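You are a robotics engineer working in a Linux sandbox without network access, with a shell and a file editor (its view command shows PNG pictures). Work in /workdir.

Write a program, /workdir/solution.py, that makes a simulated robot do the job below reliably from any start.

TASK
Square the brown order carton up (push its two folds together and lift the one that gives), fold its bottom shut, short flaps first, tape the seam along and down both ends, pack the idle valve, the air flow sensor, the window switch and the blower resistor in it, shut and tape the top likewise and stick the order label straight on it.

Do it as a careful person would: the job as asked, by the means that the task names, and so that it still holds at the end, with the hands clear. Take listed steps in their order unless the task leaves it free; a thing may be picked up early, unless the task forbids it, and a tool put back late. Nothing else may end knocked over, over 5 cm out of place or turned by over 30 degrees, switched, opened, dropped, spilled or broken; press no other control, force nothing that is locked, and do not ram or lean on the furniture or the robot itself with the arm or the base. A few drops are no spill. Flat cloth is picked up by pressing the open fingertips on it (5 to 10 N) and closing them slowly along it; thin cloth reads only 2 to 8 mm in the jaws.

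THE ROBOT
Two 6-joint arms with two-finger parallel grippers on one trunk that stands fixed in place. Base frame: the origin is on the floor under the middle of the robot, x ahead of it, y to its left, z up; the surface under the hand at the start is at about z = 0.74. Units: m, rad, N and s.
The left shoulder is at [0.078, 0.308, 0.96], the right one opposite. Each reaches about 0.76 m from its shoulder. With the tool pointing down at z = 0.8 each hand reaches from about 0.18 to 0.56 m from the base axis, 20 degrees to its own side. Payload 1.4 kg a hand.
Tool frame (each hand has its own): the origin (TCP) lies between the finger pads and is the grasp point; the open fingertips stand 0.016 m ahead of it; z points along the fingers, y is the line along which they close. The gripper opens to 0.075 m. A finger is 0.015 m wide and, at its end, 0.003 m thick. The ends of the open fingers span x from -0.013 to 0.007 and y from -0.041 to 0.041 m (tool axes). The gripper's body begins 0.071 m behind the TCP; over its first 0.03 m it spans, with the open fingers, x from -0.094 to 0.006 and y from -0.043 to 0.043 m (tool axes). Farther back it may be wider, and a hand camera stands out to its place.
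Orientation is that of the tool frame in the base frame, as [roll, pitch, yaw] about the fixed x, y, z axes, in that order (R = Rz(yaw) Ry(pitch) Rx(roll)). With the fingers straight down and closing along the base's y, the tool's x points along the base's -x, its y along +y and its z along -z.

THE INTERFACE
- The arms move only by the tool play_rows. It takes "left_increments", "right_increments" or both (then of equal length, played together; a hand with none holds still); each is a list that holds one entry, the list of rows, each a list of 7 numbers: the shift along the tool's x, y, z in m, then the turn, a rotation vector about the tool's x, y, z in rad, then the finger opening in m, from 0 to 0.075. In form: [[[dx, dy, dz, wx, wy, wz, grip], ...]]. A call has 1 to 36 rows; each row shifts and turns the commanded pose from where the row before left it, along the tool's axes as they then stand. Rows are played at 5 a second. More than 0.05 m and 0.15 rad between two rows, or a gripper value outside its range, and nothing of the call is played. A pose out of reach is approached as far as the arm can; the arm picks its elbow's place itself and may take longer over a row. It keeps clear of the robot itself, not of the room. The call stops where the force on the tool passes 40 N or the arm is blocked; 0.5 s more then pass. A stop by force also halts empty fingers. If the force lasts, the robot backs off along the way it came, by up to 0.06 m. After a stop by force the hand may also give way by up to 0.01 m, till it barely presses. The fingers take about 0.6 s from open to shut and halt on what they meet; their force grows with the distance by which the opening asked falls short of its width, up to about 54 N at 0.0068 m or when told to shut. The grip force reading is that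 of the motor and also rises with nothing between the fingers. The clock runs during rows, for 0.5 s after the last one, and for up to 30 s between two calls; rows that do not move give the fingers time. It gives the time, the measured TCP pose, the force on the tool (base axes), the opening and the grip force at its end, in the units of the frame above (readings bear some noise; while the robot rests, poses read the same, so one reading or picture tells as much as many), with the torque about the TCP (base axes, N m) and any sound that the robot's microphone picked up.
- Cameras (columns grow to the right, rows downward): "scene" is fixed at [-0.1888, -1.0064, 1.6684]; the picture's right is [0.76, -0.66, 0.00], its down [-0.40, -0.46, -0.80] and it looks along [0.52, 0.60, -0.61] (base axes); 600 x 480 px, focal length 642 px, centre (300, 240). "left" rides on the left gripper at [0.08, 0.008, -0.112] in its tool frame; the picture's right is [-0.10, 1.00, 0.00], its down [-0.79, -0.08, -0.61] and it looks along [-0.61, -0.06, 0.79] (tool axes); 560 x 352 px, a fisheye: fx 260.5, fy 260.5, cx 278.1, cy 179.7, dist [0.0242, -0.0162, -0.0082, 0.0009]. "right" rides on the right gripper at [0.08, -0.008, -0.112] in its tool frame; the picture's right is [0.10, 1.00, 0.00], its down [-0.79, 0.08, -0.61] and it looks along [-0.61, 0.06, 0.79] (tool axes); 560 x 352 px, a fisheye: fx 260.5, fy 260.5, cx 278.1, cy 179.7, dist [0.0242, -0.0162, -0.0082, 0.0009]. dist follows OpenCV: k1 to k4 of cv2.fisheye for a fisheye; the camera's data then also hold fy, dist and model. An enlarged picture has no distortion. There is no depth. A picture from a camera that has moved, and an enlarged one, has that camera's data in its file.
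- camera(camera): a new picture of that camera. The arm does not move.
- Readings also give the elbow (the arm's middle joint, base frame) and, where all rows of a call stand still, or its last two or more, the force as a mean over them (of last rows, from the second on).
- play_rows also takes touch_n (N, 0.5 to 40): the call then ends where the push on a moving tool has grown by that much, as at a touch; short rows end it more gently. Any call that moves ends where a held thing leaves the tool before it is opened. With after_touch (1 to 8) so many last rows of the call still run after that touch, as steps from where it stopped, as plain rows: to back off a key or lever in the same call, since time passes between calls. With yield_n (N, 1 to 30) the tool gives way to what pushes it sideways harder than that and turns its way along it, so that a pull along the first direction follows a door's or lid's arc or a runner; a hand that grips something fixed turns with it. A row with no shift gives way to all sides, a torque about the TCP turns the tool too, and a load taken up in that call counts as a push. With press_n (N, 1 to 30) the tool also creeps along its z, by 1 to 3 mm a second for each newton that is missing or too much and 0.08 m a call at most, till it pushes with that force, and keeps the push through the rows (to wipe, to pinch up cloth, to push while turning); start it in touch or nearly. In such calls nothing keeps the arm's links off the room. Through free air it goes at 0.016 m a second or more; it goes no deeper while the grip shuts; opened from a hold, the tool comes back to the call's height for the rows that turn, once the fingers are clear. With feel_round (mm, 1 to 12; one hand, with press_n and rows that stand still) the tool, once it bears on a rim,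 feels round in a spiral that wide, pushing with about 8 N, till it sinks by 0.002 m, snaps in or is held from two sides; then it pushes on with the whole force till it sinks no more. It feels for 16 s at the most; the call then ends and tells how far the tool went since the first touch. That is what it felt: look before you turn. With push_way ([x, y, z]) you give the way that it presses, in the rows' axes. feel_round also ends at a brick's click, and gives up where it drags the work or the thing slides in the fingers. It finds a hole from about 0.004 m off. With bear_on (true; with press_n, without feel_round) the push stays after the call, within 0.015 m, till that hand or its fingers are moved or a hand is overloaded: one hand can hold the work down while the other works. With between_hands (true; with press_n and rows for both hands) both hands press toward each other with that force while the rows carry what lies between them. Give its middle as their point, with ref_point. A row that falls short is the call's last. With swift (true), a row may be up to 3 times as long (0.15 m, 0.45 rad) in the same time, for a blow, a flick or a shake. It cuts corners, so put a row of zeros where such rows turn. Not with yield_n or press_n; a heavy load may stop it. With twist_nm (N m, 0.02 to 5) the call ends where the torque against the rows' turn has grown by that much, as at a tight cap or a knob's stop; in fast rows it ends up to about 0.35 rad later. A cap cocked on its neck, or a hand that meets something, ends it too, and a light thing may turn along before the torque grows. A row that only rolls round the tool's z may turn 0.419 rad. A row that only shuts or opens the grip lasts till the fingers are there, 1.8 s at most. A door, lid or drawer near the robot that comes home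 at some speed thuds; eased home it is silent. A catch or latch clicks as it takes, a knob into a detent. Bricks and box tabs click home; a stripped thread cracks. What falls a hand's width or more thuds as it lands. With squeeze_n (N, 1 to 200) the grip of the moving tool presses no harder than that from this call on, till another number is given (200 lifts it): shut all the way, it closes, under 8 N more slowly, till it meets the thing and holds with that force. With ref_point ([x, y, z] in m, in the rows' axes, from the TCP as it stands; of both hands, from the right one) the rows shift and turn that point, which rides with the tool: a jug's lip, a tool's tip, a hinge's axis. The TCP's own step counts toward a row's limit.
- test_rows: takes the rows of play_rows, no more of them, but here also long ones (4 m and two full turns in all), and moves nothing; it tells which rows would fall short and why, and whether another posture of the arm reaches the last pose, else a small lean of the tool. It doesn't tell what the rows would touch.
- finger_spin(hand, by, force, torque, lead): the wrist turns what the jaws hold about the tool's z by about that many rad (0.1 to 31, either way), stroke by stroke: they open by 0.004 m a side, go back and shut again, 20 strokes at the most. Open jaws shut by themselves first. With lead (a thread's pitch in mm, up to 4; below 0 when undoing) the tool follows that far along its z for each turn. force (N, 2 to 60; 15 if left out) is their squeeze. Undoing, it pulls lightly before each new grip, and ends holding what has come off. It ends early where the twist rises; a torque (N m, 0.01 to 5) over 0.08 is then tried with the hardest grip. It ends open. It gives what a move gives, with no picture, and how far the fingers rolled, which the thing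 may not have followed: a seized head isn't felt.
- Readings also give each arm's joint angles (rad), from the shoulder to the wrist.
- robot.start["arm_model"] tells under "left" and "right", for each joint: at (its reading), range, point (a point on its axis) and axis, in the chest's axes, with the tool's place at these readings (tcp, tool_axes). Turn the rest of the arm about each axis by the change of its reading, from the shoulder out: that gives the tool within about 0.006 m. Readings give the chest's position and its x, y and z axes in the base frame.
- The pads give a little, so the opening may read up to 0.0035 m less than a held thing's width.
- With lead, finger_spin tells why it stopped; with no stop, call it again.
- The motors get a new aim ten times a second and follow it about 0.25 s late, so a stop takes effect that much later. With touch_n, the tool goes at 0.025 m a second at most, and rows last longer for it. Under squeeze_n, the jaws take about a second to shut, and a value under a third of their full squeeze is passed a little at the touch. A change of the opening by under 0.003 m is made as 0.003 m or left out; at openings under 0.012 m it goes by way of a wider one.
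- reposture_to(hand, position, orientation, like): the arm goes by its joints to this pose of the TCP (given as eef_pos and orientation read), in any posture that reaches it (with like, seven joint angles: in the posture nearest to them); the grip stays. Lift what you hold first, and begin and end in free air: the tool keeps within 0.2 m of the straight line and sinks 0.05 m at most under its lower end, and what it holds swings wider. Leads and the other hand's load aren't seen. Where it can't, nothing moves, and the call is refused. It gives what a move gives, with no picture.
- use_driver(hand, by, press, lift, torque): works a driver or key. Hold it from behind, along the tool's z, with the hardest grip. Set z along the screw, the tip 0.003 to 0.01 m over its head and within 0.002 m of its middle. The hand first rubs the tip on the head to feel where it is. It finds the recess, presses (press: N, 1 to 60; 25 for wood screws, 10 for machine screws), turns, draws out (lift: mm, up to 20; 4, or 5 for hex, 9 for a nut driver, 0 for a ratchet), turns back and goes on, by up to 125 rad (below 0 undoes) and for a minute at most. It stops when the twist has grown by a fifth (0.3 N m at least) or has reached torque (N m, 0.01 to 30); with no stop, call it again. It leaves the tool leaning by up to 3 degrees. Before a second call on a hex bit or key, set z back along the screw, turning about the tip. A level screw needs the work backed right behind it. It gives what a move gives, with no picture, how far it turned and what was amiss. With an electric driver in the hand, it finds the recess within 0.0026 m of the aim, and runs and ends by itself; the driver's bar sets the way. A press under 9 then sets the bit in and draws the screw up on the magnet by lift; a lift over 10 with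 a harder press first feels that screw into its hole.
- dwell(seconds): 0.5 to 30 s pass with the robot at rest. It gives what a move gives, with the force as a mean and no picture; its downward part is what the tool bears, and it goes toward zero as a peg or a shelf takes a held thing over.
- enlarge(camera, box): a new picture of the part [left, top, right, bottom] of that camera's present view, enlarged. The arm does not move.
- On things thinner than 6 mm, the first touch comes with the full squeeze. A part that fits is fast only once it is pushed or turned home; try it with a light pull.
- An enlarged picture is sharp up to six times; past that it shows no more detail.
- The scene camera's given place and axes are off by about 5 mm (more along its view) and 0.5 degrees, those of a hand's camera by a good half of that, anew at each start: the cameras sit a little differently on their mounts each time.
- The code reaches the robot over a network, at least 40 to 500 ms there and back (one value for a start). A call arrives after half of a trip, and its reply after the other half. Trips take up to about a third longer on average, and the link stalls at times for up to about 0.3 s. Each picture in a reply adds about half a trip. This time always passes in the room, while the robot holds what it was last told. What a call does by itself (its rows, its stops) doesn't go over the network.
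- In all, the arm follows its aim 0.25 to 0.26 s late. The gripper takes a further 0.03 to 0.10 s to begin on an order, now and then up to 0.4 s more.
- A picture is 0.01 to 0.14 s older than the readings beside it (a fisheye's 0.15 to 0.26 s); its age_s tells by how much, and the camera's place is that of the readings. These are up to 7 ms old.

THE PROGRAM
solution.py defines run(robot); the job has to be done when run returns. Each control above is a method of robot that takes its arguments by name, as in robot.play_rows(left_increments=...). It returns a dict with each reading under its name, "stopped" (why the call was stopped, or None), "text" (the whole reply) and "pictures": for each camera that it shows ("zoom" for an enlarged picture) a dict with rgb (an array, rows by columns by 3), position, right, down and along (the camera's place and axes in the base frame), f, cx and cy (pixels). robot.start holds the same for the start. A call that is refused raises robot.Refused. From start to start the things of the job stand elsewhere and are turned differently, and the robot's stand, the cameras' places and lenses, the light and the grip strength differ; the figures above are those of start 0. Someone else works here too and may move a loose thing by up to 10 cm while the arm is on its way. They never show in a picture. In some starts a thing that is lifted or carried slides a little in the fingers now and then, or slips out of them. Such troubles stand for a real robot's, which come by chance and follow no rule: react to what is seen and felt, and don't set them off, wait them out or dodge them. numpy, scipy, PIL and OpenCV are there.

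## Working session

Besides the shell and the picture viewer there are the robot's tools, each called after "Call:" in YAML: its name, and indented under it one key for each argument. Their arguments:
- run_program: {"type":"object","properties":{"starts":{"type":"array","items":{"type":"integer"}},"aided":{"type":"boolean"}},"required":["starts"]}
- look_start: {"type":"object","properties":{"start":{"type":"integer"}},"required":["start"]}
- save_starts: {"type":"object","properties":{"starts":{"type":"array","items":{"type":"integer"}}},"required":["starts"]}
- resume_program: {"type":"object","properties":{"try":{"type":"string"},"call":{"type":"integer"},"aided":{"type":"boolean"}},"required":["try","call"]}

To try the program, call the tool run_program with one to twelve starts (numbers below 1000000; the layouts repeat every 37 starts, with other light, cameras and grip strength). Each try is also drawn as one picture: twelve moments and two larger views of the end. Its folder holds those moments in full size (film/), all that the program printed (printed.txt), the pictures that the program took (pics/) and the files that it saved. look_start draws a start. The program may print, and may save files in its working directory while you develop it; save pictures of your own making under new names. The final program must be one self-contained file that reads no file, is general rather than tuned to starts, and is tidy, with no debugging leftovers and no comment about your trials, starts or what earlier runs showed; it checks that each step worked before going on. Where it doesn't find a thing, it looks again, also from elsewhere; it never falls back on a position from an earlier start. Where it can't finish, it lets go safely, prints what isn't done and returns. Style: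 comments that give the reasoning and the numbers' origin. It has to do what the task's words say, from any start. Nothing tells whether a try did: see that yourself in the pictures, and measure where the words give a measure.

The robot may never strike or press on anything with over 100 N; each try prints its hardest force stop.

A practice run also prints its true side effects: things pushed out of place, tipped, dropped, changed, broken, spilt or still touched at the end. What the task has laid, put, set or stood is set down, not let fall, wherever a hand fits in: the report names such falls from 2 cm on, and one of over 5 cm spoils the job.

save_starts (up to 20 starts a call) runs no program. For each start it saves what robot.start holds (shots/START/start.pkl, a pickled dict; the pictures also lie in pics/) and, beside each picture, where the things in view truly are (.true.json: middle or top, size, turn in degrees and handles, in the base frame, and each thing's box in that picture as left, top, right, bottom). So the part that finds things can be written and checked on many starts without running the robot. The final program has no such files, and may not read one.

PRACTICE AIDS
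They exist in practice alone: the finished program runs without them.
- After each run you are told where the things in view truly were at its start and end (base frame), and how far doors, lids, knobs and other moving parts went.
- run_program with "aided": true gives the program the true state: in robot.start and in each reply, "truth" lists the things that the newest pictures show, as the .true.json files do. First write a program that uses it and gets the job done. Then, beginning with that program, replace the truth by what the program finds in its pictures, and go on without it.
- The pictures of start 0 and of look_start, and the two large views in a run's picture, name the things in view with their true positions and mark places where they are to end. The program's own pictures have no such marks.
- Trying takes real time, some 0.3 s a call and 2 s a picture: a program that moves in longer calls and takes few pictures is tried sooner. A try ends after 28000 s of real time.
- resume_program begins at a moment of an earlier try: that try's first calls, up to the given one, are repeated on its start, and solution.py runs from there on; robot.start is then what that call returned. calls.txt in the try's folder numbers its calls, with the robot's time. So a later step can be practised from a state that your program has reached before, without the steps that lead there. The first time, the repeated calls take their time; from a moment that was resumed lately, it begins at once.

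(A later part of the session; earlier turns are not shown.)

Call:
run_program:
  starts: [114,117,100,103,108,110,121,123]
  aided: true

```text
start 114: the program ran to its end; ended at 285 s after 135 calls; force stops 0; side effects: none; picture: runs/104_start114/film.png
truly, at the start (base frame, m): brown order carton middle [0.402, -0.369, 0.74], turned -110.0 degrees; idle valve middle [0.398, 0.056, 0.756], turned 34.0 degrees; brown order carton inside top [0.36, -0.354, 0.827], turned -110.0 degrees; air flow sensor middle [0.337, -0.088, 0.751], turned 26.0 degrees; window switch middle [0.632, -0.018, 0.754], turned -141.0 degrees; blower resistor middle [0.469, -0.097, 0.753], turned 140.0 degrees; order label middle [0.642, -0.147, 0.813], turned -105.0 degrees; brown order carton left bottom flap middle [0.33, -0.305, 0.747], turned to 0.0 degrees (shut 90.0, open 0.0); brown order carton front bottom flap middle [0.314, -0.337, 0.74], turned to 0.0 degrees (shut 90.0, open 0.0); brown order carton left wall middle [0.414, -0.336, 0.747], turned to 2.0 degrees (shut 90.0, open 0.0); brown order carton back bottom flap middle [0.256, -0.496, 0.75], turned to 0.0 degrees (shut 90.0, open 0.0); brown order carton left top flap middle [0.499, -0.367, 0.747], turned to 0.0 degrees (shut 90.0, open 0.0); brown order carton front top flap middle [0.49, -0.401, 0.74], turned to 0.0 degrees (shut 90.0, open 0.0); brown order carton back wall middle [0.344, -0.529, 0.75], turned to 178.0 degrees (shut 90.0, open 0.0); brown order carton back top flap middle [0.432, -0.561, 0.75], turned to 0.0 degrees (shut 90.0, open 0.0)
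truly, at the end (base frame, m): brown order carton middle [0.389, -0.334, 0.74], turned -111.0 degrees; idle valve middle [0.398, 0.056, 0.756], turned 34.0 degrees; air flow sensor middle [0.337, -0.088, 0.751], turned 26.0 degrees; window switch middle [0.632, -0.018, 0.754], turned -141.0 degrees; blower resistor middle [0.469, -0.097, 0.753], turned 140.0 degrees; order label middle [0.642, -0.147, 0.813], turned -105.0 degrees; brown order carton back bottom flap middle [0.306, -0.288, 0.913], turned to 0.1 degrees (shut 90.0, open 0.0); brown order carton back wall middle [0.393, -0.322, 0.913], turned to 85.9 degrees (shut 90.0, open 0.0); brown order carton right bottom flap middle [0.263, -0.409, 0.827], turned to -0.1 degrees (shut 90.0, open 0.0); brown order carton right wall middle [0.347, -0.441, 0.827], turned to 94.1 degrees (shut 90.0, open 0.0); brown order carton back top flap middle [0.481, -0.356, 0.913], turned to 0.0 degrees (shut 90.0, open 0.0); brown order carton right top flap middle [0.431, -0.474, 0.827], turned to -0.1 degrees (shut 90.0, open 0.0); brown order carton left bottom flap middle [0.351, -0.182, 0.826], turned to 0.1 degrees (shut 90.0, open 0.0); brown order carton front bottom flap middle [0.301, -0.3, 0.74], turned to 0.8 degrees (shut 90.0, open 0.0); brown order carton left wall middle [0.435, -0.214, 0.826], turned to 94.1 degrees (shut 90.0, open 0.0)
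truly, parts that move: brown order carton left bottom flap turns from 90 (shut) to 0 (open) degrees: 0 at the start, 0 to 0.1 on the way, 0.1 at the end; brown order carton front bottom flap turns from 90 (shut) to 0 (open) degrees: 0 at the start, 0 to 0.8 on the way, 0.8 at the end; brown order carton left wall turns from 90 (shut) to 0 (open) degrees: 2 at the start, 2 to 135 on the way, 94.1 at the end; brown order carton back bottom flap turns from 90 (shut) to 0 (open) degrees: 0 at the start, 0 to 0.1 on the way, 0.1 at the end; brown order carton left top flap turns from 90 (shut) to 0 (open) degrees: 0 at the start, 0 to 0 on the way, -0 at the end; brown order carton front top flap turns from 90 (shut) to 0 (open) degrees: 0 at the start, 0 to 0.9 on the way, 0.9 at the end; brown order carton back wall turns from 90 (shut) to 0 (open) degrees: 178 at the start, 45 to 178 on the way, 85.9 at the end; brown order carton back top flap turns from 90 (shut) to 0 (open) degrees: 0 at the start, 0 to 0 on the way, 0 at the end
DONE 3

start 117: the program ran to its end; ended at 695 s after 358 calls; force stops 0; side effects: none; picture: runs/104_start117/film.png
truly, at the start (base frame, m): brown order carton middle [0.443, -0.277, 0.743], turned -103.0 degrees; idle valve middle [0.449, 0.056, 0.759], turned 87.0 degrees; brown order carton inside top [0.4, -0.267, 0.83], turned -103.0 degrees; air flow sensor middle [0.316, -0.053, 0.754], turned 9.0 degrees; window switch middle [0.369, 0.13, 0.757], turned 67.0 degrees; blower resistor middle [0.35, 0.021, 0.756], turned 171.0 degrees; order label middle [0.566, -0.017, 0.817], turned -127.0 degrees; brown order carton left bottom flap middle [0.363, -0.222, 0.75], turned to 0.0 degrees (shut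 90.0, open 0.0); brown order carton front bottom flap middle [0.352, -0.256, 0.743], turned to 0.0 degrees (shut 90.0, open 0.0); brown order carton left wall middle [0.451, -0.242, 0.75], turned to 2.0 degrees (shut 90.0, open 0.0); brown order carton back bottom flap middle [0.314, -0.421, 0.753], turned to 0.0 degrees (shut 90.0, open 0.0); brown order carton right bottom flap middle [0.31, -0.456, 0.746], turned to -0.0 degrees (shut 90.0, open 0.0); brown order carton back wall middle [0.405, -0.442, 0.753], turned to 178.0 degrees (shut 90.0, open 0.0); brown order carton left top flap middle [0.539, -0.262, 0.75], turned to 0.0 degrees (shut 90.0, open 0.0); brown order carton front top flap middle [0.535, -0.297, 0.743], turned to 0.0 degrees (shut 90.0, open 0.0); brown order carton right wall middle [0.397, -0.477, 0.746], turned to 2.0 degrees (shut 90.0, open 0.0)
truly, at the end (base frame, m): brown order carton middle [0.425, -0.176, 0.743], turned -110.0 degrees; idle valve middle [0.449, 0.056, 0.759], turned 87.0 degrees; brown order carton inside top [0.383, -0.161, 0.83], turned -110.0 degrees; air flow sensor middle [0.31, -0.026, 0.754], turned 36.0 degrees; window switch middle [0.369, 0.13, 0.757], turned 67.0 degrees; blower resistor middle [0.35, 0.021, 0.756], turned 171.0 degrees; order label middle [0.566, -0.017, 0.817], turned -127.0 degrees; brown order carton back bottom flap middle [0.283, -0.295, 0.806], turned to 0.1 degrees (shut 90.0, open 0.0); brown order carton back wall middle [0.372, -0.326, 0.806], turned to 159.6 degrees (shut 90.0, open 0.0); brown order carton right bottom flap middle [0.273, -0.335, 0.773], turned to -0.1 degrees (shut 90.0, open 0.0); brown order carton right wall middle [0.358, -0.365, 0.773], turned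 to 20.4 degrees (shut 90.0, open 0.0); brown order carton back top flap middle [0.46, -0.358, 0.806], turned to 0.1 degrees (shut 90.0, open 0.0); brown order carton right top flap middle [0.443, -0.395, 0.773], turned to -0.1 degrees (shut 90.0, open 0.0)
truly, parts that move: brown order carton left bottom flap turns from 90 (shut) to 0 (open) degrees: 0 at the start, 0 to 0.4 on the way, 0.3 at the end; brown order carton front bottom flap turns from 90 (shut) to 0 (open) degrees: 0 at the start, -0.1 to 0 on the way, 0 at the end; brown order carton left wall turns from 90 (shut) to 0 (open) degrees: 2 at the start, 2 to 79.3 on the way, 20.4 at the end; brown order carton back bottom flap turns from 90 (shut) to 0 (open) degrees: 0 at the start, 0 to 0.1 on the way, 0.1 at the end; brown order carton right bottom flap turns from 90 (shut) to 0 (open) degrees: -0 at the start, -0.1 to -0 on the way, -0.1 at the end; brown order carton back wall turns from 90 (shut) to 0 (open) degrees: 178 at the start, 100.7 to 178 on the way, 159.6 at the end; brown order carton left top flap turns from 90 (shut) to 0 (open) degrees: 0 at the start, 0 to 2.1 on the way, 1.1 at the end; brown order carton front top flap turns from 90 (shut) to 0 (open) degrees: 0 at the start, 0 to 0 on the way, -0 at the end
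FAILED step 2 the carton does not open

start 100: the program ran to its end; ended at 292 s after 149 calls; force stops 1, the hardest at 40 N; side effects: none; picture: runs/104_start100/film.png
truly, at the start (base frame, m): brown order carton middle [0.433, -0.041, 0.749], turned -86.0 degrees; idle valve middle [0.429, 0.129, 0.765], turned -114.0 degrees; brown order carton inside top [0.389, -0.044, 0.836], turned -86.0 degrees; air flow sensor middle [0.278, 0.159, 0.76], turned 81.0 degrees; window switch middle [0.252, 0.27, 0.763], turned -64.0 degrees; blower resistor middle [0.431, 0.297, 0.762], turned 0.0 degrees; order label middle [0.568, 0.213, 0.822], turned -86.0 degrees; brown order carton left bottom flap middle [0.341, -0.011, 0.756], turned to 0.0 degrees (shut 90.0, open 0.0); brown order carton front bottom flap middle [0.339, -0.047, 0.749], turned to 0.0 degrees (shut 90.0, open 0.0); brown order carton left wall middle [0.431, -0.006, 0.756], turned to 2.0 degrees (shut 90.0, open 0.0); brown order carton back bottom flap middle [0.35, -0.216, 0.759], turned to 0.0 degrees (shut 90.0, open 0.0); brown order carton right bottom flap middle [0.356, -0.251, 0.752], turned to -0.0 degrees (shut 90.0, open 0.0); brown order carton back wall middle [0.444, -0.21, 0.759], turned to 178.0 degrees (shut 90.0, open 0.0); label feeder middle [0.594, 0.215, 0.785], turned -86.0 degrees; brown order carton left top flap middle [0.521, 0.0, 0.756], turned to 0.0 degrees (shut 90.0, open 0.0); brown order carton right wall middle [0.446, -0.246, 0.752], turned to 2.0 degrees (shut 90.0, open 0.0)
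truly, at the end (base frame, m): brown order carton middle [0.409, -0.067, 0.749], turned -87.0 degrees; idle valve middle [0.429, 0.129, 0.765], turned -114.0 degrees; air flow sensor middle [0.278, 0.159, 0.76], turned 81.0 degrees; window switch middle [0.252, 0.27, 0.763], turned -64.0 degrees; blower resistor middle [0.431, 0.297, 0.762], turned 0.0 degrees; order label middle [0.568, 0.213, 0.822], turned -86.0 degrees; brown order carton left bottom flap middle [0.312, 0.056, 0.835], turned to 0.0 degrees (shut 90.0, open 0.0); brown order carton left wall middle [0.402, 0.061, 0.835], turned to 94.1 degrees (shut 90.0, open 0.0); brown order carton back bottom flap middle [0.315, -0.06, 0.922], turned to 0.1 degrees (shut 90.0, open 0.0); brown order carton right bottom flap middle [0.326, -0.188, 0.836], turned to -0.1 degrees (shut 90.0, open 0.0); brown order carton back wall middle [0.408, -0.054, 0.922], turned to 85.9 degrees (shut 90.0, open 0.0); brown order carton left top flap middle [0.491, 0.066, 0.835], turned to 0.0 degrees (shut 90.0, open 0.0); brown order carton right wall middle [0.416, -0.182, 0.836], turned to 94.1 degrees (shut 90.0, open 0.0); brown order carton back top flap middle [0.502, -0.049, 0.922], turned to 0.1 degrees (shut 90.0, open 0.0); red tape gun middle [0.454, -0.603, 0.776], turned 19.0 degrees
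truly, parts that move: brown order carton left bottom flap turns from 90 (shut) to 0 (open) degrees: 0 at the start, 0 to 0 on the way, 0 at the end; brown order carton front bottom flap turns from 90 (shut) to 0 (open) degrees: 0 at the start, 0 to 0.4 on the way, 0.4 at the end; brown order carton left wall turns from 90 (shut) to 0 (open) degrees: 2 at the start, 2 to 135 on the way, 94.1 at the end; brown order carton back bottom flap turns from 90 (shut) to 0 (open) degrees: 0 at the start, 0 to 0.1 on the way, 0.1 at the end; brown order carton right bottom flap turns from 90 (shut) to 0 (open) degrees: -0 at the start, -0.1 to -0 on the way, -0.1 at the end; brown order carton back wall turns from 90 (shut) to 0 (open) degrees: 178 at the start, 45 to 178 on the way, 85.9 at the end; brown order carton left top flap turns from 90 (shut) to 0 (open) degrees: 0 at the start, 0 to 0 on the way, 0 at the end; brown order carton right wall turns from 90 (shut) to 0 (open) degrees: 2 at the start, 2 to 135 on the way, 94.1 at the end
DONE 3

start 103: the program ran to its end; ended at 728 s after 332 calls; force stops 5, the hardest at 49 N; side effects: none; picture: runs/104_start103/film.png
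truly, at the start (base frame, m): brown order carton middle [0.499, -0.179, 0.738], turned -76.0 degrees; idle valve middle [0.757, -0.128, 0.754], turned 103.0 degrees; brown order carton inside top [0.456, -0.189, 0.825], turned -76.0 degrees; air flow sensor middle [0.597, 0.058, 0.749], turned 2.0 degrees; window switch middle [0.475, 0.014, 0.752], turned -21.0 degrees; blower resistor middle [0.468, 0.131, 0.751], turned -107.0 degrees; order label middle [0.759, 0.041, 0.811], turned -128.0 degrees; brown order carton left bottom flap middle [0.404, -0.165, 0.745], turned to 0.0 degrees (shut 90.0, open 0.0); brown order carton front bottom flap middle [0.408, -0.201, 0.738], turned to 0.0 degrees (shut 90.0, open 0.0); brown order carton left wall middle [0.491, -0.144, 0.745], turned to 2.0 degrees (shut 90.0, open 0.0); brown order carton back bottom flap middle [0.448, -0.366, 0.748], turned to 0.0 degrees (shut 90.0, open 0.0); brown order carton back wall middle [0.539, -0.344, 0.748], turned to 178.0 degrees (shut 90.0, open 0.0); brown order carton left top flap middle [0.578, -0.123, 0.745], turned to 0.0 degrees (shut 90.0, open 0.0); brown order carton front top flap middle [0.59, -0.157, 0.738], turned to 0.0 degrees (shut 90.0, open 0.0); brown order carton back top flap middle [0.63, -0.322, 0.748], turned to 0.0 degrees (shut 90.0, open 0.0)
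truly, at the end (base frame, m): brown order carton middle [0.457, -0.143, 0.738], turned -75.0 degrees; idle valve middle [0.757, -0.128, 0.754], turned 103.0 degrees; brown order carton inside top [0.414, -0.154, 0.825], turned -75.0 degrees; air flow sensor middle [0.597, 0.058, 0.749], turned 2.0 degrees; window switch middle [0.475, 0.017, 0.752], turned -18.0 degrees; blower resistor middle [0.468, 0.131, 0.751], turned -107.0 degrees; order label middle [0.759, 0.041, 0.811], turned -128.0 degrees; brown order carton back bottom flap middle [0.407, -0.32, 0.804], turned to 0.5 degrees (shut 90.0, open 0.0); brown order carton right bottom flap middle [0.422, -0.359, 0.769], turned to -0.1 degrees (shut 90.0, open 0.0); brown order carton back wall middle [0.498, -0.295, 0.804], turned to 158.5 degrees (shut 90.0, open 0.0)
truly, parts that move: brown order carton left bottom flap turns from 90 (shut) to 0 (open) degrees: 0 at the start, 0 to 0 on the way, 0 at the end; brown order carton front bottom flap turns from 90 (shut) to 0 (open) degrees: 0 at the start, 0 to 0 on the way, 0 at the end; brown order carton left wall turns from 90 (shut) to 0 (open) degrees: 2 at the start, 2 to 86.8 on the way, 21.5 at the end; brown order carton back bottom flap turns from 90 (shut) to 0 (open) degrees: 0 at the start, 0 to 0.5 on the way, 0.5 at the end; brown order carton back wall turns from 90 (shut) to 0 (open) degrees: 178 at the start, 93.2 to 178 on the way, 158.5 at the end; brown order carton left top flap turns from 90 (shut) to 0 (open) degrees: 0 at the start, 0 to 0 on the way, 0 at the end; brown order carton front top flap turns from 90 (shut) to 0 (open) degrees: 0 at the start, 0 to 0.2 on the way, 0.1 at the end; brown order carton back top flap turns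 from 90 (shut) to 0 (open) degrees: 0 at the start, 0 to 0.1 on the way, 0.1 at the end
FAILED step 2 the carton does not open

start 108: the program ran to its end; ended at 266 s after 131 calls; force stops 0; side effects: none; picture: runs/104_start108/film.png
truly, at the start (base frame, m): brown order carton middle [0.537, -0.177, 0.752], turned -98.0 degrees; idle valve middle [0.399, 0.016, 0.768], turned 36.0 degrees; brown order carton inside top [0.493, -0.171, 0.838], turned -98.0 degrees; air flow sensor middle [0.507, 0.263, 0.763], turned 56.0 degrees; window switch middle [0.354, -0.161, 0.765], turned 85.0 degrees; blower resistor middle [0.429, 0.109, 0.765], turned -3.0 degrees; order label middle [0.654, 0.08, 0.825], turned -104.0 degrees; brown order carton left bottom flap middle [0.453, -0.13, 0.759], turned to 0.0 degrees (shut 90.0, open 0.0); brown order carton front bottom flap middle [0.444, -0.164, 0.752], turned to 0.0 degrees (shut 90.0, open 0.0); brown order carton back bottom flap middle [0.42, -0.332, 0.761], turned to 0.0 degrees (shut 90.0, open 0.0); brown order carton left wall middle [0.542, -0.142, 0.759], turned to 2.0 degrees (shut 90.0, open 0.0); brown order carton right bottom flap middle [0.419, -0.367, 0.755], turned to -0.0 degrees (shut 90.0, open 0.0); brown order carton back wall middle [0.513, -0.345, 0.761], turned to 178.0 degrees (shut 90.0, open 0.0); brown order carton right wall middle [0.508, -0.38, 0.755], turned to 2.0 degrees (shut 90.0, open 0.0); brown order carton left top flap middle [0.631, -0.155, 0.759], turned to 0.0 degrees (shut 90.0, open 0.0); brown order carton front top flap middle [0.63, -0.19, 0.752], turned to 0.0 degrees (shut 90.0, open 0.0)
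truly, at the end (base frame, m): brown order carton middle [0.536, -0.172, 0.752], turned -92.0 degrees; idle valve middle [0.399, 0.016, 0.768], turned 36.0 degrees; air flow sensor middle [0.507, 0.263, 0.763], turned 56.0 degrees; window switch middle [0.354, -0.161, 0.765], turned 85.0 degrees; blower resistor middle [0.429, 0.109, 0.765], turned -3.0 degrees; order label middle [0.654, 0.08, 0.825], turned -104.0 degrees; brown order carton right bottom flap middle [0.441, -0.284, 0.838], turned to 0.2 degrees (shut 90.0, open 0.0); brown order carton back bottom flap middle [0.443, -0.156, 0.925], turned to 0.0 degrees (shut 90.0, open 0.0); brown order carton right wall middle [0.531, -0.287, 0.839], turned to 94.0 degrees (shut 90.0, open 0.0)
truly, parts that move: brown order carton left bottom flap turns from 90 (shut) to 0 (open) degrees: 0 at the start, 0 to 0.2 on the way, 0.2 at the end; brown order carton front bottom flap turns from 90 (shut) to 0 (open) degrees: 0 at the start, 0 to 0.8 on the way, 0.8 at the end; brown order carton back bottom flap turns from 90 (shut) to 0 (open) degrees: 0 at the start, 0 to 0 on the way, 0 at the end; brown order carton left wall turns from 90 (shut) to 0 (open) degrees: 2 at the start, 2 to 135 on the way, 94 at the end; brown order carton right bottom flap turns from 90 (shut) to 0 (open) degrees: -0 at the start, -0 to 0.2 on the way, 0.2 at the end; brown order carton back wall turns from 90 (shut) to 0 (open) degrees: 178 at the start, 45 to 178 on the way, 86 at the end; brown order carton right wall turns from 90 (shut) to 0 (open) degrees: 2 at the start, 2 to 135 on the way, 94 at the end; brown order carton left top flap turns from 90 (shut) to 0 (open) degrees: 0 at the start, 0 to 0.1 on the way, 0.1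 at the end
DONE 3

start 110: the program ran to its end; ended at 336 s after 146 calls; force stops 0; side effects: none; picture: runs/104_start110/film.png
truly, at the start (base frame, m): brown order carton middle [0.341, -0.238, 0.748], turned -59.0 degrees; idle valve middle [0.395, 0.064, 0.764], turned 153.0 degrees; brown order carton inside top [0.303, -0.261, 0.834], turned -59.0 degrees; air flow sensor middle [0.277, 0.03, 0.759], turned 16.0 degrees; window switch middle [0.394, -0.031, 0.761], turned -163.0 degrees; blower resistor middle [0.444, 0.166, 0.761], turned 11.0 degrees; order label middle [0.628, -0.067, 0.821], turned -54.0 degrees; brown order carton left wall middle [0.323, -0.208, 0.755], turned to 2.0 degrees (shut 90.0, open 0.0); brown order carton front bottom flap middle [0.261, -0.286, 0.748], turned to 0.0 degrees (shut 90.0, open 0.0); brown order carton left bottom flap middle [0.246, -0.254, 0.755], turned to 0.0 degrees (shut 90.0, open 0.0); brown order carton back wall middle [0.429, -0.384, 0.757], turned to 178.0 degrees (shut 90.0, open 0.0); brown order carton back bottom flap middle [0.348, -0.432, 0.757], turned to 0.0 degrees (shut 90.0, open 0.0); brown order carton front top flap middle [0.422, -0.19, 0.748], turned to 0.0 degrees (shut 90.0, open 0.0); brown order carton left top flap middle [0.4, -0.162, 0.755], turned to 0.0 degrees (shut 90.0, open 0.0); brown order carton back top flap middle [0.509, -0.335, 0.757], turned to 0.0 degrees (shut 90.0, open 0.0); red tape gun middle [0.433, -0.606, 0.775], turned 12.0 degrees
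truly, at the end (base frame, m): brown order carton middle [0.379, -0.219, 0.748], turned -78.0 degrees; idle valve middle [0.395, 0.064, 0.764], turned 153.0 degrees; brown order carton inside top [0.335, -0.228, 0.834], turned -78.0 degrees; air flow sensor middle [0.277, 0.03, 0.759], turned 16.0 degrees; window switch middle [0.394, -0.031, 0.761], turned -163.0 degrees; blower resistor middle [0.444, 0.166, 0.761], turned 11.0 degrees; order label middle [0.628, -0.067, 0.821], turned -54.0 degrees; brown order carton back bottom flap middle [0.285, -0.227, 0.921], turned to 0.5 degrees (shut 90.0, open 0.0); brown order carton right bottom flap middle [0.316, -0.351, 0.834], turned to -0.2 degrees (shut 90.0, open 0.0); brown order carton back wall middle [0.376, -0.207, 0.921], turned to 85.9 degrees (shut 90.0, open 0.0); brown order carton right wall middle [0.404, -0.332, 0.835], turned to 94.1 degrees (shut 90.0, open 0.0); brown order carton back top flap middle [0.468, -0.187, 0.921], turned to 0.1 degrees (shut 90.0, open 0.0); brown order carton right top flap middle [0.492, -0.313, 0.834], turned to -0.1 degrees (shut 90.0, open 0.0); brown order carton front bottom flap middle [0.287, -0.239, 0.748], turned to 0.0 degrees (shut 90.0, open 0.0)
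truly, parts that move: brown order carton left wall turns from 90 (shut) to 0 (open) degrees: 2 at the start, 2 to 135 on the way, 94.1 at the end; brown order carton front bottom flap turns from 90 (shut) to 0 (open) degrees: 0 at the start, 0 to 0 on the way, 0 at the end; brown order carton left bottom flap turns from 90 (shut) to 0 (open) degrees: 0 at the start, 0 to 4.4 on the way, 1.3 at the end; brown order carton back wall turns from 90 (shut) to 0 (open) degrees: 178 at the start, 45 to 178 on the way, 85.9 at the end; brown order carton back bottom flap turns from 90 (shut) to 0 (open) degrees: 0 at the start, 0 to 0.5 on the way, 0.5 at the end; brown order carton front top flap turns from 90 (shut) to 0 (open) degrees: 0 at the start, 0 to 0 on the way, 0 at the end; brown order carton left top flap turns from 90 (shut) to 0 (open) degrees: 0 at the start, 0 to 0 on the way, -0 at the end; brown order carton back top flap turns from 90 (shut) to 0 (open) degrees: 0 at the start, 0 to 0.1 on the way, 0.1 at the end
DONE 3

start 121: the program ran to its end; ended at 496 s after 238 calls; force stops 0; side effects: none; picture: runs/104_start121/film.png
truly, at the start (base frame, m): brown order carton middle [0.478, -0.214, 0.736], turned -54.0 degrees; idle valve middle [0.491, 0.044, 0.752], turned -6.0 degrees; brown order carton inside top [0.442, -0.24, 0.822], turned -54.0 degrees; air flow sensor middle [0.372, -0.018, 0.747], turned -130.0 degrees; window switch middle [0.361, 0.134, 0.749], turned 146.0 degrees; blower resistor middle [0.467, 0.156, 0.749], turned 75.0 degrees; order label middle [0.607, 0.078, 0.809], turned -59.0 degrees; brown order carton left bottom flap middle [0.384, -0.238, 0.743], turned to 0.0 degrees (shut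 90.0, open 0.0); brown order carton front bottom flap middle [0.402, -0.268, 0.736], turned to 0.0 degrees (shut 90.0, open 0.0); brown order carton left wall middle [0.457, -0.185, 0.743], turned to 2.0 degrees (shut 90.0, open 0.0); brown order carton back bottom flap middle [0.501, -0.406, 0.746], turned to 0.0 degrees (shut 90.0, open 0.0); brown order carton left top flap middle [0.53, -0.132, 0.743], turned to 0.0 degrees (shut 90.0, open 0.0); brown order carton front top flap middle [0.554, -0.159, 0.736], turned to 0.0 degrees (shut 90.0, open 0.0); brown order carton back wall middle [0.577, -0.351, 0.746], turned to 178.0 degrees (shut 90.0, open 0.0); brown order carton right bottom flap middle [0.525, -0.432, 0.739], turned to -0.0 degrees (shut 90.0, open 0.0); brown order carton back top flap middle [0.653, -0.297, 0.746], turned to 0.0 degrees (shut 90.0, open 0.0)
truly, at the end (base frame, m): brown order carton middle [0.419, -0.179, 0.736], turned -80.0 degrees; idle valve middle [0.491, 0.044, 0.752], turned -6.0 degrees; brown order carton inside top [0.375, -0.186, 0.822], turned -80.0 degrees; air flow sensor middle [0.37, -0.005, 0.747], turned -140.0 degrees; window switch middle [0.361, 0.134, 0.749], turned 146.0 degrees; blower resistor middle [0.467, 0.156, 0.749], turned 75.0 degrees; order label middle [0.607, 0.078, 0.809], turned -59.0 degrees; brown order carton back bottom flap middle [0.325, -0.184, 0.909], turned to 0.6 degrees (shut 90.0, open 0.0); brown order carton right bottom flap middle [0.351, -0.309, 0.822], turned to -0.2 degrees (shut 90.0, open 0.0); brown order carton right wall middle [0.44, -0.293, 0.823], turned to 93.8 degrees (shut 90.0, open 0.0); brown order carton back wall middle [0.417, -0.167, 0.909], turned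 to 86.2 degrees (shut 90.0, open 0.0); brown order carton right top flap middle [0.528, -0.277, 0.822], turned to -0.1 degrees (shut 90.0, open 0.0); brown order carton back top flap middle [0.51, -0.151, 0.909], turned to 0.3 degrees (shut 90.0, open 0.0)
truly, parts that move: brown order carton left bottom flap turns from 90 (shut) to 0 (open) degrees: 0 at the start, 0 to 0 on the way, 0 at the end; brown order carton front bottom flap turns from 90 (shut) to 0 (open) degrees: 0 at the start, 0 to 1 on the way, 0.6 at the end; brown order carton left wall turns from 90 (shut) to 0 (open) degrees: 2 at the start, 2 to 135 on the way, 93.8 at the end; brown order carton back bottom flap turns from 90 (shut) to 0 (open) degrees: 0 at the start, 0 to 0.6 on the way, 0.6 at the end; brown order carton left top flap turns from 90 (shut) to 0 (open) degrees: 0 at the start, 0 to 1.1 on the way, 1.1 at the end; brown order carton front top flap turns from 90 (shut) to 0 (open) degrees: 0 at the start, 0 to 1.4 on the way, 0.7 at the end; brown order carton back wall turns from 90 (shut) to 0 (open) degrees: 178 at the start, 45 to 178 on the way, 86.2 at the end; brown order carton right bottom flap turns from 90 (shut) to 0 (open) degrees: -0 at the start, -0.3 to -0 on the way, -0.2 at the end
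DONE 3

start 123: the program ran to its end; ended at 334 s after 149 calls; force stops 0; side effects: none; picture: runs/104_start123/film.png
truly, at the start (base frame, m): brown order carton middle [0.462, 0.012, 0.74], turned -80.0 degrees; idle valve middle [0.483, 0.214, 0.756], turned 80.0 degrees; brown order carton inside top [0.418, 0.004, 0.826], turned -80.0 degrees; air flow sensor middle [0.234, 0.353, 0.751], turned 81.0 degrees; window switch middle [0.346, 0.389, 0.753], turned 45.0 degrees; blower resistor middle [0.275, 0.27, 0.753], turned 174.0 degrees; order label middle [0.566, 0.279, 0.813], turned -80.0 degrees; brown order carton left bottom flap middle [0.367, 0.03, 0.747], turned to 0.0 degrees (shut 90.0, open 0.0); brown order carton front bottom flap middle [0.37, -0.005, 0.74], turned to 0.0 degrees (shut 90.0, open 0.0); brown order carton left wall middle [0.456, 0.046, 0.747], turned to 2.0 degrees (shut 90.0, open 0.0); brown order carton back bottom flap middle [0.4, -0.172, 0.75], turned to 0.0 degrees (shut 90.0, open 0.0); brown order carton right bottom flap middle [0.41, -0.206, 0.743], turned to -0.0 degrees (shut 90.0, open 0.0); label feeder middle [0.592, 0.284, 0.775], turned -80.0 degrees; brown order carton back wall middle [0.492, -0.156, 0.75], turned to 178.0 degrees (shut 90.0, open 0.0); brown order carton left top flap middle [0.544, 0.062, 0.747], turned to 0.0 degrees (shut 90.0, open 0.0); brown order carton front top flap middle [0.554, 0.028, 0.74], turned to 0.0 degrees (shut 90.0, open 0.0)
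truly, at the end (base frame, m): brown order carton middle [0.423, -0.019, 0.74], turned -83.0 degrees; idle valve middle [0.483, 0.214, 0.756], turned 80.0 degrees; air flow sensor middle [0.234, 0.353, 0.751], turned 81.0 degrees; window switch middle [0.346, 0.389, 0.753], turned 45.0 degrees; blower resistor middle [0.275, 0.27, 0.753], turned 174.0 degrees; order label middle [0.566, 0.279, 0.813], turned -80.0 degrees; brown order carton left bottom flap middle [0.317, 0.096, 0.826], turned to 0.1 degrees (shut 90.0, open 0.0); brown order carton left wall middle [0.406, 0.108, 0.826], turned to 94.1 degrees (shut 90.0, open 0.0); brown order carton back bottom flap middle [0.328, -0.019, 0.913], turned to 0.4 degrees (shut 90.0, open 0.0); brown order carton back wall middle [0.421, -0.007, 0.913], turned to 85.9 degrees (shut 90.0, open 0.0); brown order carton left top flap middle [0.496, 0.119, 0.826], turned to 0.0 degrees (shut 90.0, open 0.0); brown order carton back top flap middle [0.514, 0.005, 0.913], turned to 0.1 degrees (shut 90.0, open 0.0); brown order carton right bottom flap middle [0.348, -0.145, 0.826], turned to -0.2 degrees (shut 90.0, open 0.0); label feeder middle [0.592, 0.284, 0.775], turned -80.0 degrees
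truly, parts that move: brown order carton left bottom flap turns from 90 (shut) to 0 (open) degrees: 0 at the start, 0 to 0.1 on the way, 0.1 at the end; brown order carton front bottom flap turns from 90 (shut) to 0 (open) degrees: 0 at the start, 0 to 0.7 on the way, 0.7 at the end; brown order carton left wall turns from 90 (shut) to 0 (open) degrees: 2 at the start, 2 to 135 on the way, 94.1 at the end; brown order carton back bottom flap turns from 90 (shut) to 0 (open) degrees: 0 at the start, 0 to 0.4 on the way, 0.4 at the end; brown order carton right bottom flap turns from 90 (shut) to 0 (open) degrees: -0 at the start, -0.2 to -0 on the way, -0.2 at the end; brown order carton back wall turns from 90 (shut) to 0 (open) degrees: 178 at the start, 45 to 178 on the way, 85.9 at the end; brown order carton left top flap turns from 90 (shut) to 0 (open) degrees: 0 at the start, 0 to 0 on the way, 0 at the end; brown order carton front top flap turns from 90 (shut) to 0 (open) degrees: 0 at the start, 0 to 0.9 on the way, 0.8 at the end
DONE 3
```

```bash
cd /workdir; for s in 114 100 103 121; do echo "#### $s"; sed -n '/MISSED forced/,$p' runs/104_start$s/log.txt | grep -v "^open_carton\|^  *File\|^    [a-z~]" | head -22 | sed 's/  */ /g' | cut -c1-150; done; grep -h touch runs/104_*/log.txt | sed 's/  */ /g'| awk 'NR%3==0' | head -12
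```

```text
#### 114
MISSED forced
 sprung [-0.0158 -0.0191 -0.3493 16.3971] 0.9880609 lw=16
 sprung [-0.0159 -0.0194 -0.4192 17.0037] 0.98345864 lw=16
 l touch err [-4. 6. -0.] [-5. 8. 8.] r touch err [-3. 3. 6.] [-2. 3. 8.]
 l 15.003663229051835 err [-2. -3. 2.] [-4. 5. 4.] r 15.003663229051835 err [ 1. 6. -4.] [-1. -7. -1.]
 l 40 err [-9. -8. 2.] [0. 1. 1.] r 40 err [-4. 32. -2.] [ 0. -7. -0.]
MISSED a fingertip has slipped off its fold
 sprung [ 0.0005 -0.0015 0.2946 22.0533] 0.98644495 lw=21
 sprung [ 0.0019 -0.0023 0.1027 22.3025] 0.9860752 lw=21
 l touch err [-9. 11. -1.] [-6. 8. 11.] r touch err [-2. 3. 5.] [-3. -2. 10.]
 l 20.302489638219665 err [-7. 5. 1.] [-7. 12. 7.] r 20.302489638219665 err [ 1. 9. -2.] [ 0. -6. -1.]
 l 40 err [-8. 4. 1.] [3. 4. 8.] r 40 err [ 1. 16. 3.] [ 0. -10. 3.]
 l 60 err [-7. 4. 1.] [1. 8. 9.] r 60 err [-0. 17. -0.] [ 1. -7. 1.]
 l 80 err [-7. 4. 1.] [1. 6. 8.] r 80 err [-2. 18. -3.] [ 1. -5. 2.]
 r 92 err [-6. 4. -8.] [ 1. -6. 6.]
 r alone err [-6. 7. -9.] [ 2. -4. 6.]
 r 136 err [-3. -3. -5.] [-0. -2. 6.]
 seen [127] t=272 match 0.991 [ 0.409 -0.324 0.819] yaw -109.3 shear 3.5 moved [ 3. 10.] | true lw=94 [18. 3. -8.] 1.8
SAVED s3 after call 127 t=272
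 t=284.2 lw=94 box [ 0.391 -0.327 0.827] yaw -110.9 z [ 0.93 -0.36 -0. ]
#### 100
#### 103
MISSED forced
 sprung [-0.0316 -0.0093 2.3999 22.9655] 0.96520567 lw=22
 sprung [-0.0309 -0.0094 1.3205 24.1108] 0.97475934 lw=22
 l touch err [-4. 6. 6.] [-12. 10. 21.] r touch err [-4. 3. -2.] [ 3. -4. 6.]
 >> [97] stopped in row 1 (left hand): the force on the tool passed its limit at 40 N (the readings are from after the stop); the commanded pose is no
MISSED stopped in row 1 (left hand): the force on the tool passed its limit at 40 N (the readings are from after the stop); the commanded pose is now 
 sprung [ 0.0018 0.0009 0.822 20.5109] 0.9622725 lw=19
 sprung [ 0.0035 0.0074 0.0896 20.8105] 0.9766225 lw=19
 l touch err [-6. 8. 6.] [-15. 12. 24.] r touch err [-5. 4. -3.] [-2. 2. 7.]
 l 18.81052433087468 err [-2. -5. 7.] [-5. 5. 6.] r 18.81052433087468 err [-5. 17. -1.] [ 5. -5. 0.]
 l 40 err [-3. -8. 7.] [-10. 10. 12.] r 40 err [-10. 21. 2.] [ 6. -7. 2.]
MISSED a fingertip has slipped off its fold
 sprung [-0.0041 -0.008 1.5274 25.5076] 0.96100944 lw=24
 sprung [-0.002 -0.0043 0.2479 26.4904] 0.96789926 lw=24
 l touch err [-4. 7. 6.] [-13. 9. 22.] r touch err [-6. 4. -3.] [-5. 1. 8.]
 >> [166] stopped in row 1 (left hand): the force on the tool passed its limit at 42 N (the readings are from after the stop); the commanded pose is n
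MISSED stopped in row 1 (left hand): the force on the tool passed its limit at 42 N (the readings are from after the stop); the commanded pose is now 
 sprung [-0.0077 -0.0036 0.8482 24.2358] 0.95958155 lw=23
 sprung [-0.006 -0.0001 0.3924 25.0785] 0.9703554 lw=23
 l touch err [-4. 3. 6.] [-15. 11. 24.] r touch err [-6. -1. -3.] [ 0. -1. 7.]
 l 23.078450564639265 err [ 0. -8. 7.] [-8. 7. 9.] r 23.078450564639265 err [-3. 13. -2.] [ 7. -6. -1.]
 l 40 err [ -2. -10. 8.] [-7. 8. 10.] r 40 err [-5. 18. 2.] [ 6. -8. 2.]
#### 121
MISSED forced
 sprung [-0.0153 0.0087 7.3247 23.1609] 0.98867524 lw=22
 sprung [-0.0145 0.0103 6.9407 23.652 ] 0.9895982 lw=22
 l touch err [-6. 6. -1.] [-2. 2. 8.] r touch err [-6. 1. 1.] [-3. 2. 7.]
 l 21.651951258995528 err [-2. -4. 2.] [-4. 4. 2.] r 21.651951258995528 err [-6. 19. -3.] [ 6. -7. -3.]
 l 40 err [-2. -5. 1.] [-4. 6. 4.] r 40 err [-11. 20. 1.] [ 5. -8. 2.]
MISSED a fingertip has slipped off its fold
 sprung [-0.0027 -0.0025 -0.4034 26.5191] 0.98730737 lw=24
 sprung [-0.0021 -0.0023 -0.2642 26.6165] 0.989573 lw=24
 l touch err [-5. 8. -1.] [-2. 2. 10.] r touch err [-4. 0. 1.] [0. 1. 7.]
 l 24.61646617427261 err [-5. 6. 1.] [-3. 7. 5.] r 24.61646617427261 err [-3. 11. -1.] [ 6. -8. -1.]
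 l 40 err [-5. 6. 1.] [-4. 8. 6.] r 40 err [-8. 20. 2.] [ 5. -8. 1.]
 l 60 err [-5. 6. 1.] [-3. 6. 6.] r 60 err [-15. 26. -4.] [ 5. -6. -0.]
 l 80 err [-5. 6. 1.] [-1. 6. 6.] r 80 err [-16. 15. -8.] [ 5. -6. 0.]
 r 92 err [ -7. -26. -23.] [ 5. -9. 2.]
MISSED the carton has got away
 sprung [-0.0385 -0.0081 -6.1113 27.225 ] 0.9906413 lw=25
 sprung [-0.0386 -0.0088 -5.8768 27.6125] 0.99462396 lw=25
 l touch err [-4. 3. -1.] [-2. 2. 8.] r touch err [-1. -0. 1.] [-0. 0. 6.]
 l 25.61253859741858 err [-4. 1. 1.] [-4. 5. 8.] r 25.61253859741858 err [-3. 11. 0.] [ 4. -4. -1.]
 l 40 err [-4. 0. 1.] [-2. 8. 9.] r 40 err [-8. 15. 2.] [ 5. -9. 2.]
 l 60 err [-4. 0. 1.] [-2. 5. 7.] r 60 err [-7. 12. 2.] [ 4. -8. 3.]
 l touch err [-6. 5. 7.] [-8. 8. 17.] r touch err [-5. 3. -3.] [-9. 5. 8.]
 l touch err [-4. 7. 6.] [-13. 9. 22.] r touch err [-6. 4. -3.] [-5. 1. 8.]
 l touch err [-3. 4. 7.] [-14. 10. 23.] r touch err [-4. 2. -2.] [ 2. -3. 7.]
 l touch err [-10. 4. -2.] [-1. 2. 7.] r touch err [-1. 0. 2.] [ 0. -2. 9.]
 l touch err [-3. 6. -1.] [-9. 13. 9.] r touch err [-2. 5. 5.] [-1. 1. 8.]
 l touch err [-13. 10. -15.] [-1. 1. 5.] r touch err [-3. 0. -1.] [-1. -0. 7.]
 l touch err [-10. 9. -11.] [-4. 4. 6.] r touch err [-4. -2. -1.] [0. 1. 7.]
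 l touch err [ 2. -8. 9.] [-2. 1. 10.] r touch err [-3. -2. -1.] [ 1. -2. 6.]
 l touch err [-6. 6. -1.] [-2. 2. 8.] r touch err [-6. 1. 1.] [-3. 2. 7.]
 l touch err [-9. 5. -1.] [-3. 2. 11.] r touch err [ 1. -2. 1.] [-2. 1. 7.]
```

```bash
cd /workdir; sed -n '/== 2/,$p' runs/104_start117/log.txt | grep -v "^open_carton\|^  *File\|^    [a-z~]" | head -42 | sed 's/  */ /g' | cut -c1-130
```

```text
== 2 squaring the carton up [59] t=117
 cost here 0.7 best 0.7
 l touch err [-13. 10. -15.] [-1. 1. 5.] r touch err [-3. 0. -1.] [-1. -0. 7.]
gap 0.012007705204444873 0.0122
 r in err [-2. -6. 0.] [ 3. -8. -1.] l 0 err [-8. -2. -1.] [-4. 9. 5.] r 0 err [ 4. 10. 4.] [ 0. -7. 0.]
 l 0 err [-11. -6. -0.] [-5. 12. 6.] r 0 err [ 4. 19. 8.] [ 1. -9. -1.]
 l 6 err [-11. -7. 0.] [-2. 12. 5.] r 6 err [ 2. 21. 4.] [ -2. -11. -2.]
 l 7 err [-11. -8. 1.] [-1. 17. 7.] r 7 err [-0. 26. 5.] [ -3. -19. -2.]
 l 16 err [-9. -5. 0.] [-1. 15. 6.] r 16 err [-5. 26. 2.] [ -2. -16. 0.]
 l 40 err [-6. -2. -1.] [-4. 8. 5.] r 40 err [-3. 18. -2.] [ 3. -8. -0.]
MISSED a fingertip has slipped off its fold
 cost here 1.8 best 0.3
drag left[ 0.09 1053.13] [(25, 0, 104), (25, 1, 103), (25, 2, 102), (25, 2, 100), (25, 3, 99)]
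drag right[ 0. 1050.6] [(0, 0, 70), (0, 0, 69), (0, 0, 67), (0, 0, 65), (0, 0, 63)]
 l there err [ -7. -1. -12.] [ 5. -6. 3.]
 r there err [2. 0. 3.] [5. 1. 5.]
 flat now [ 0.386 -0.345] -102
 cost here 0.2 best 0.2
 l touch err [ -8. 10. -14.] [0. 0. 5.] r touch err [-1. 0. -0.] [ 0. -4. 8.]
gap 0.011574644602250238 0.0122
 r in err [-1. -5. 1.] [ 1. -7. -1.] l 0 err [-3. -0. -0.] [-2. 7. 4.] r 0 err [ 3. 11. 3.] [-1. -7. -2.]
 l 0 err [-4. -2. -0.] [-1. 10. 4.] r 0 err [ 3. 13. 3.] [ -0. -10. -2.]
 l 6 err [-2. -1. 0.] [-1. 11. 4.] r 6 err [-1. 19. 8.] [ -1. -13. -0.]
 l 7 err [-0. -1. 1.] [ 1. 16. 9.] r 7 err [-4. 27. 13.] [ -5. -19. 2.]
 l 16 err [1. 1. 0.] [-1. 14. 5.] r 16 err [-5. 29. 10.] [ -4. -14. 2.]
 l 40 err [ 3. 4. -1.] [-3. 8. 5.] r 40 err [-3. 22. 1.] [ 1. -8. 0.]
 l 60 err [ 3. 4. -1.] [-1. 5. 3.] r 60 err [-5. 19. 1.] [ 2. -7. 1.]
 l 80 err [ 3. 4. -0.] [-0. 6. 3.] r 80 err [-4. 16. -3.] [ 2. -5. 1.]
MISSED forced
 sprung [-0.041 -0.0011 0.7654 16.4752] 0.99484223 lw=17
 sprung [-0.0419 -0.0002 0.9589 16.5372] 0.98488015 lw=17
 l touch err [ -9. 9. -11.] [-7. 5. 8.] r touch err [-2. -1. -0.] [-1. 1. 5.]
 l 14.537226810255099 err [-0. -2. -0.] [-3. 5. 2.] r 14.537226810255099 err [ 3. 12. 2.] [ 2. -5. -1.]
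 l 40 err [-0. -3. -0.] [-2. 6. 2.] r 40 err [-2. 24. 5.] [ 2. -7. 0.]
MISSED a fingertip has slipped off its fold
 sprung [-0.0132 0.002 -1.0469 21.2149] 0.9894394 lw=20
 sprung [-0.015 0.0031 -1.1451 20.9674] 0.9406463 lw=20
 l touch err [-10. 9. -11.] [-4. 4. 6.] r touch err [-4. -2. -1.] [0. 1. 7.]
 l 18.967367775581327 err [-4. -4. 2.] [-2. 4. 2.] r 18.967367775581327 err [3. 8. 1.] [ 2. -7. -2.]
 l 40 err [-4. -5. 1.] [-2. 5. 2.] r 40 err [ 1. 19. 6.] [ 1. -6. 2.]
MISSED a fingertip has slipped off its fold
 sprung [-0.0109 -0.003 0.374 20.8026] 0.99002254 lw=20
```

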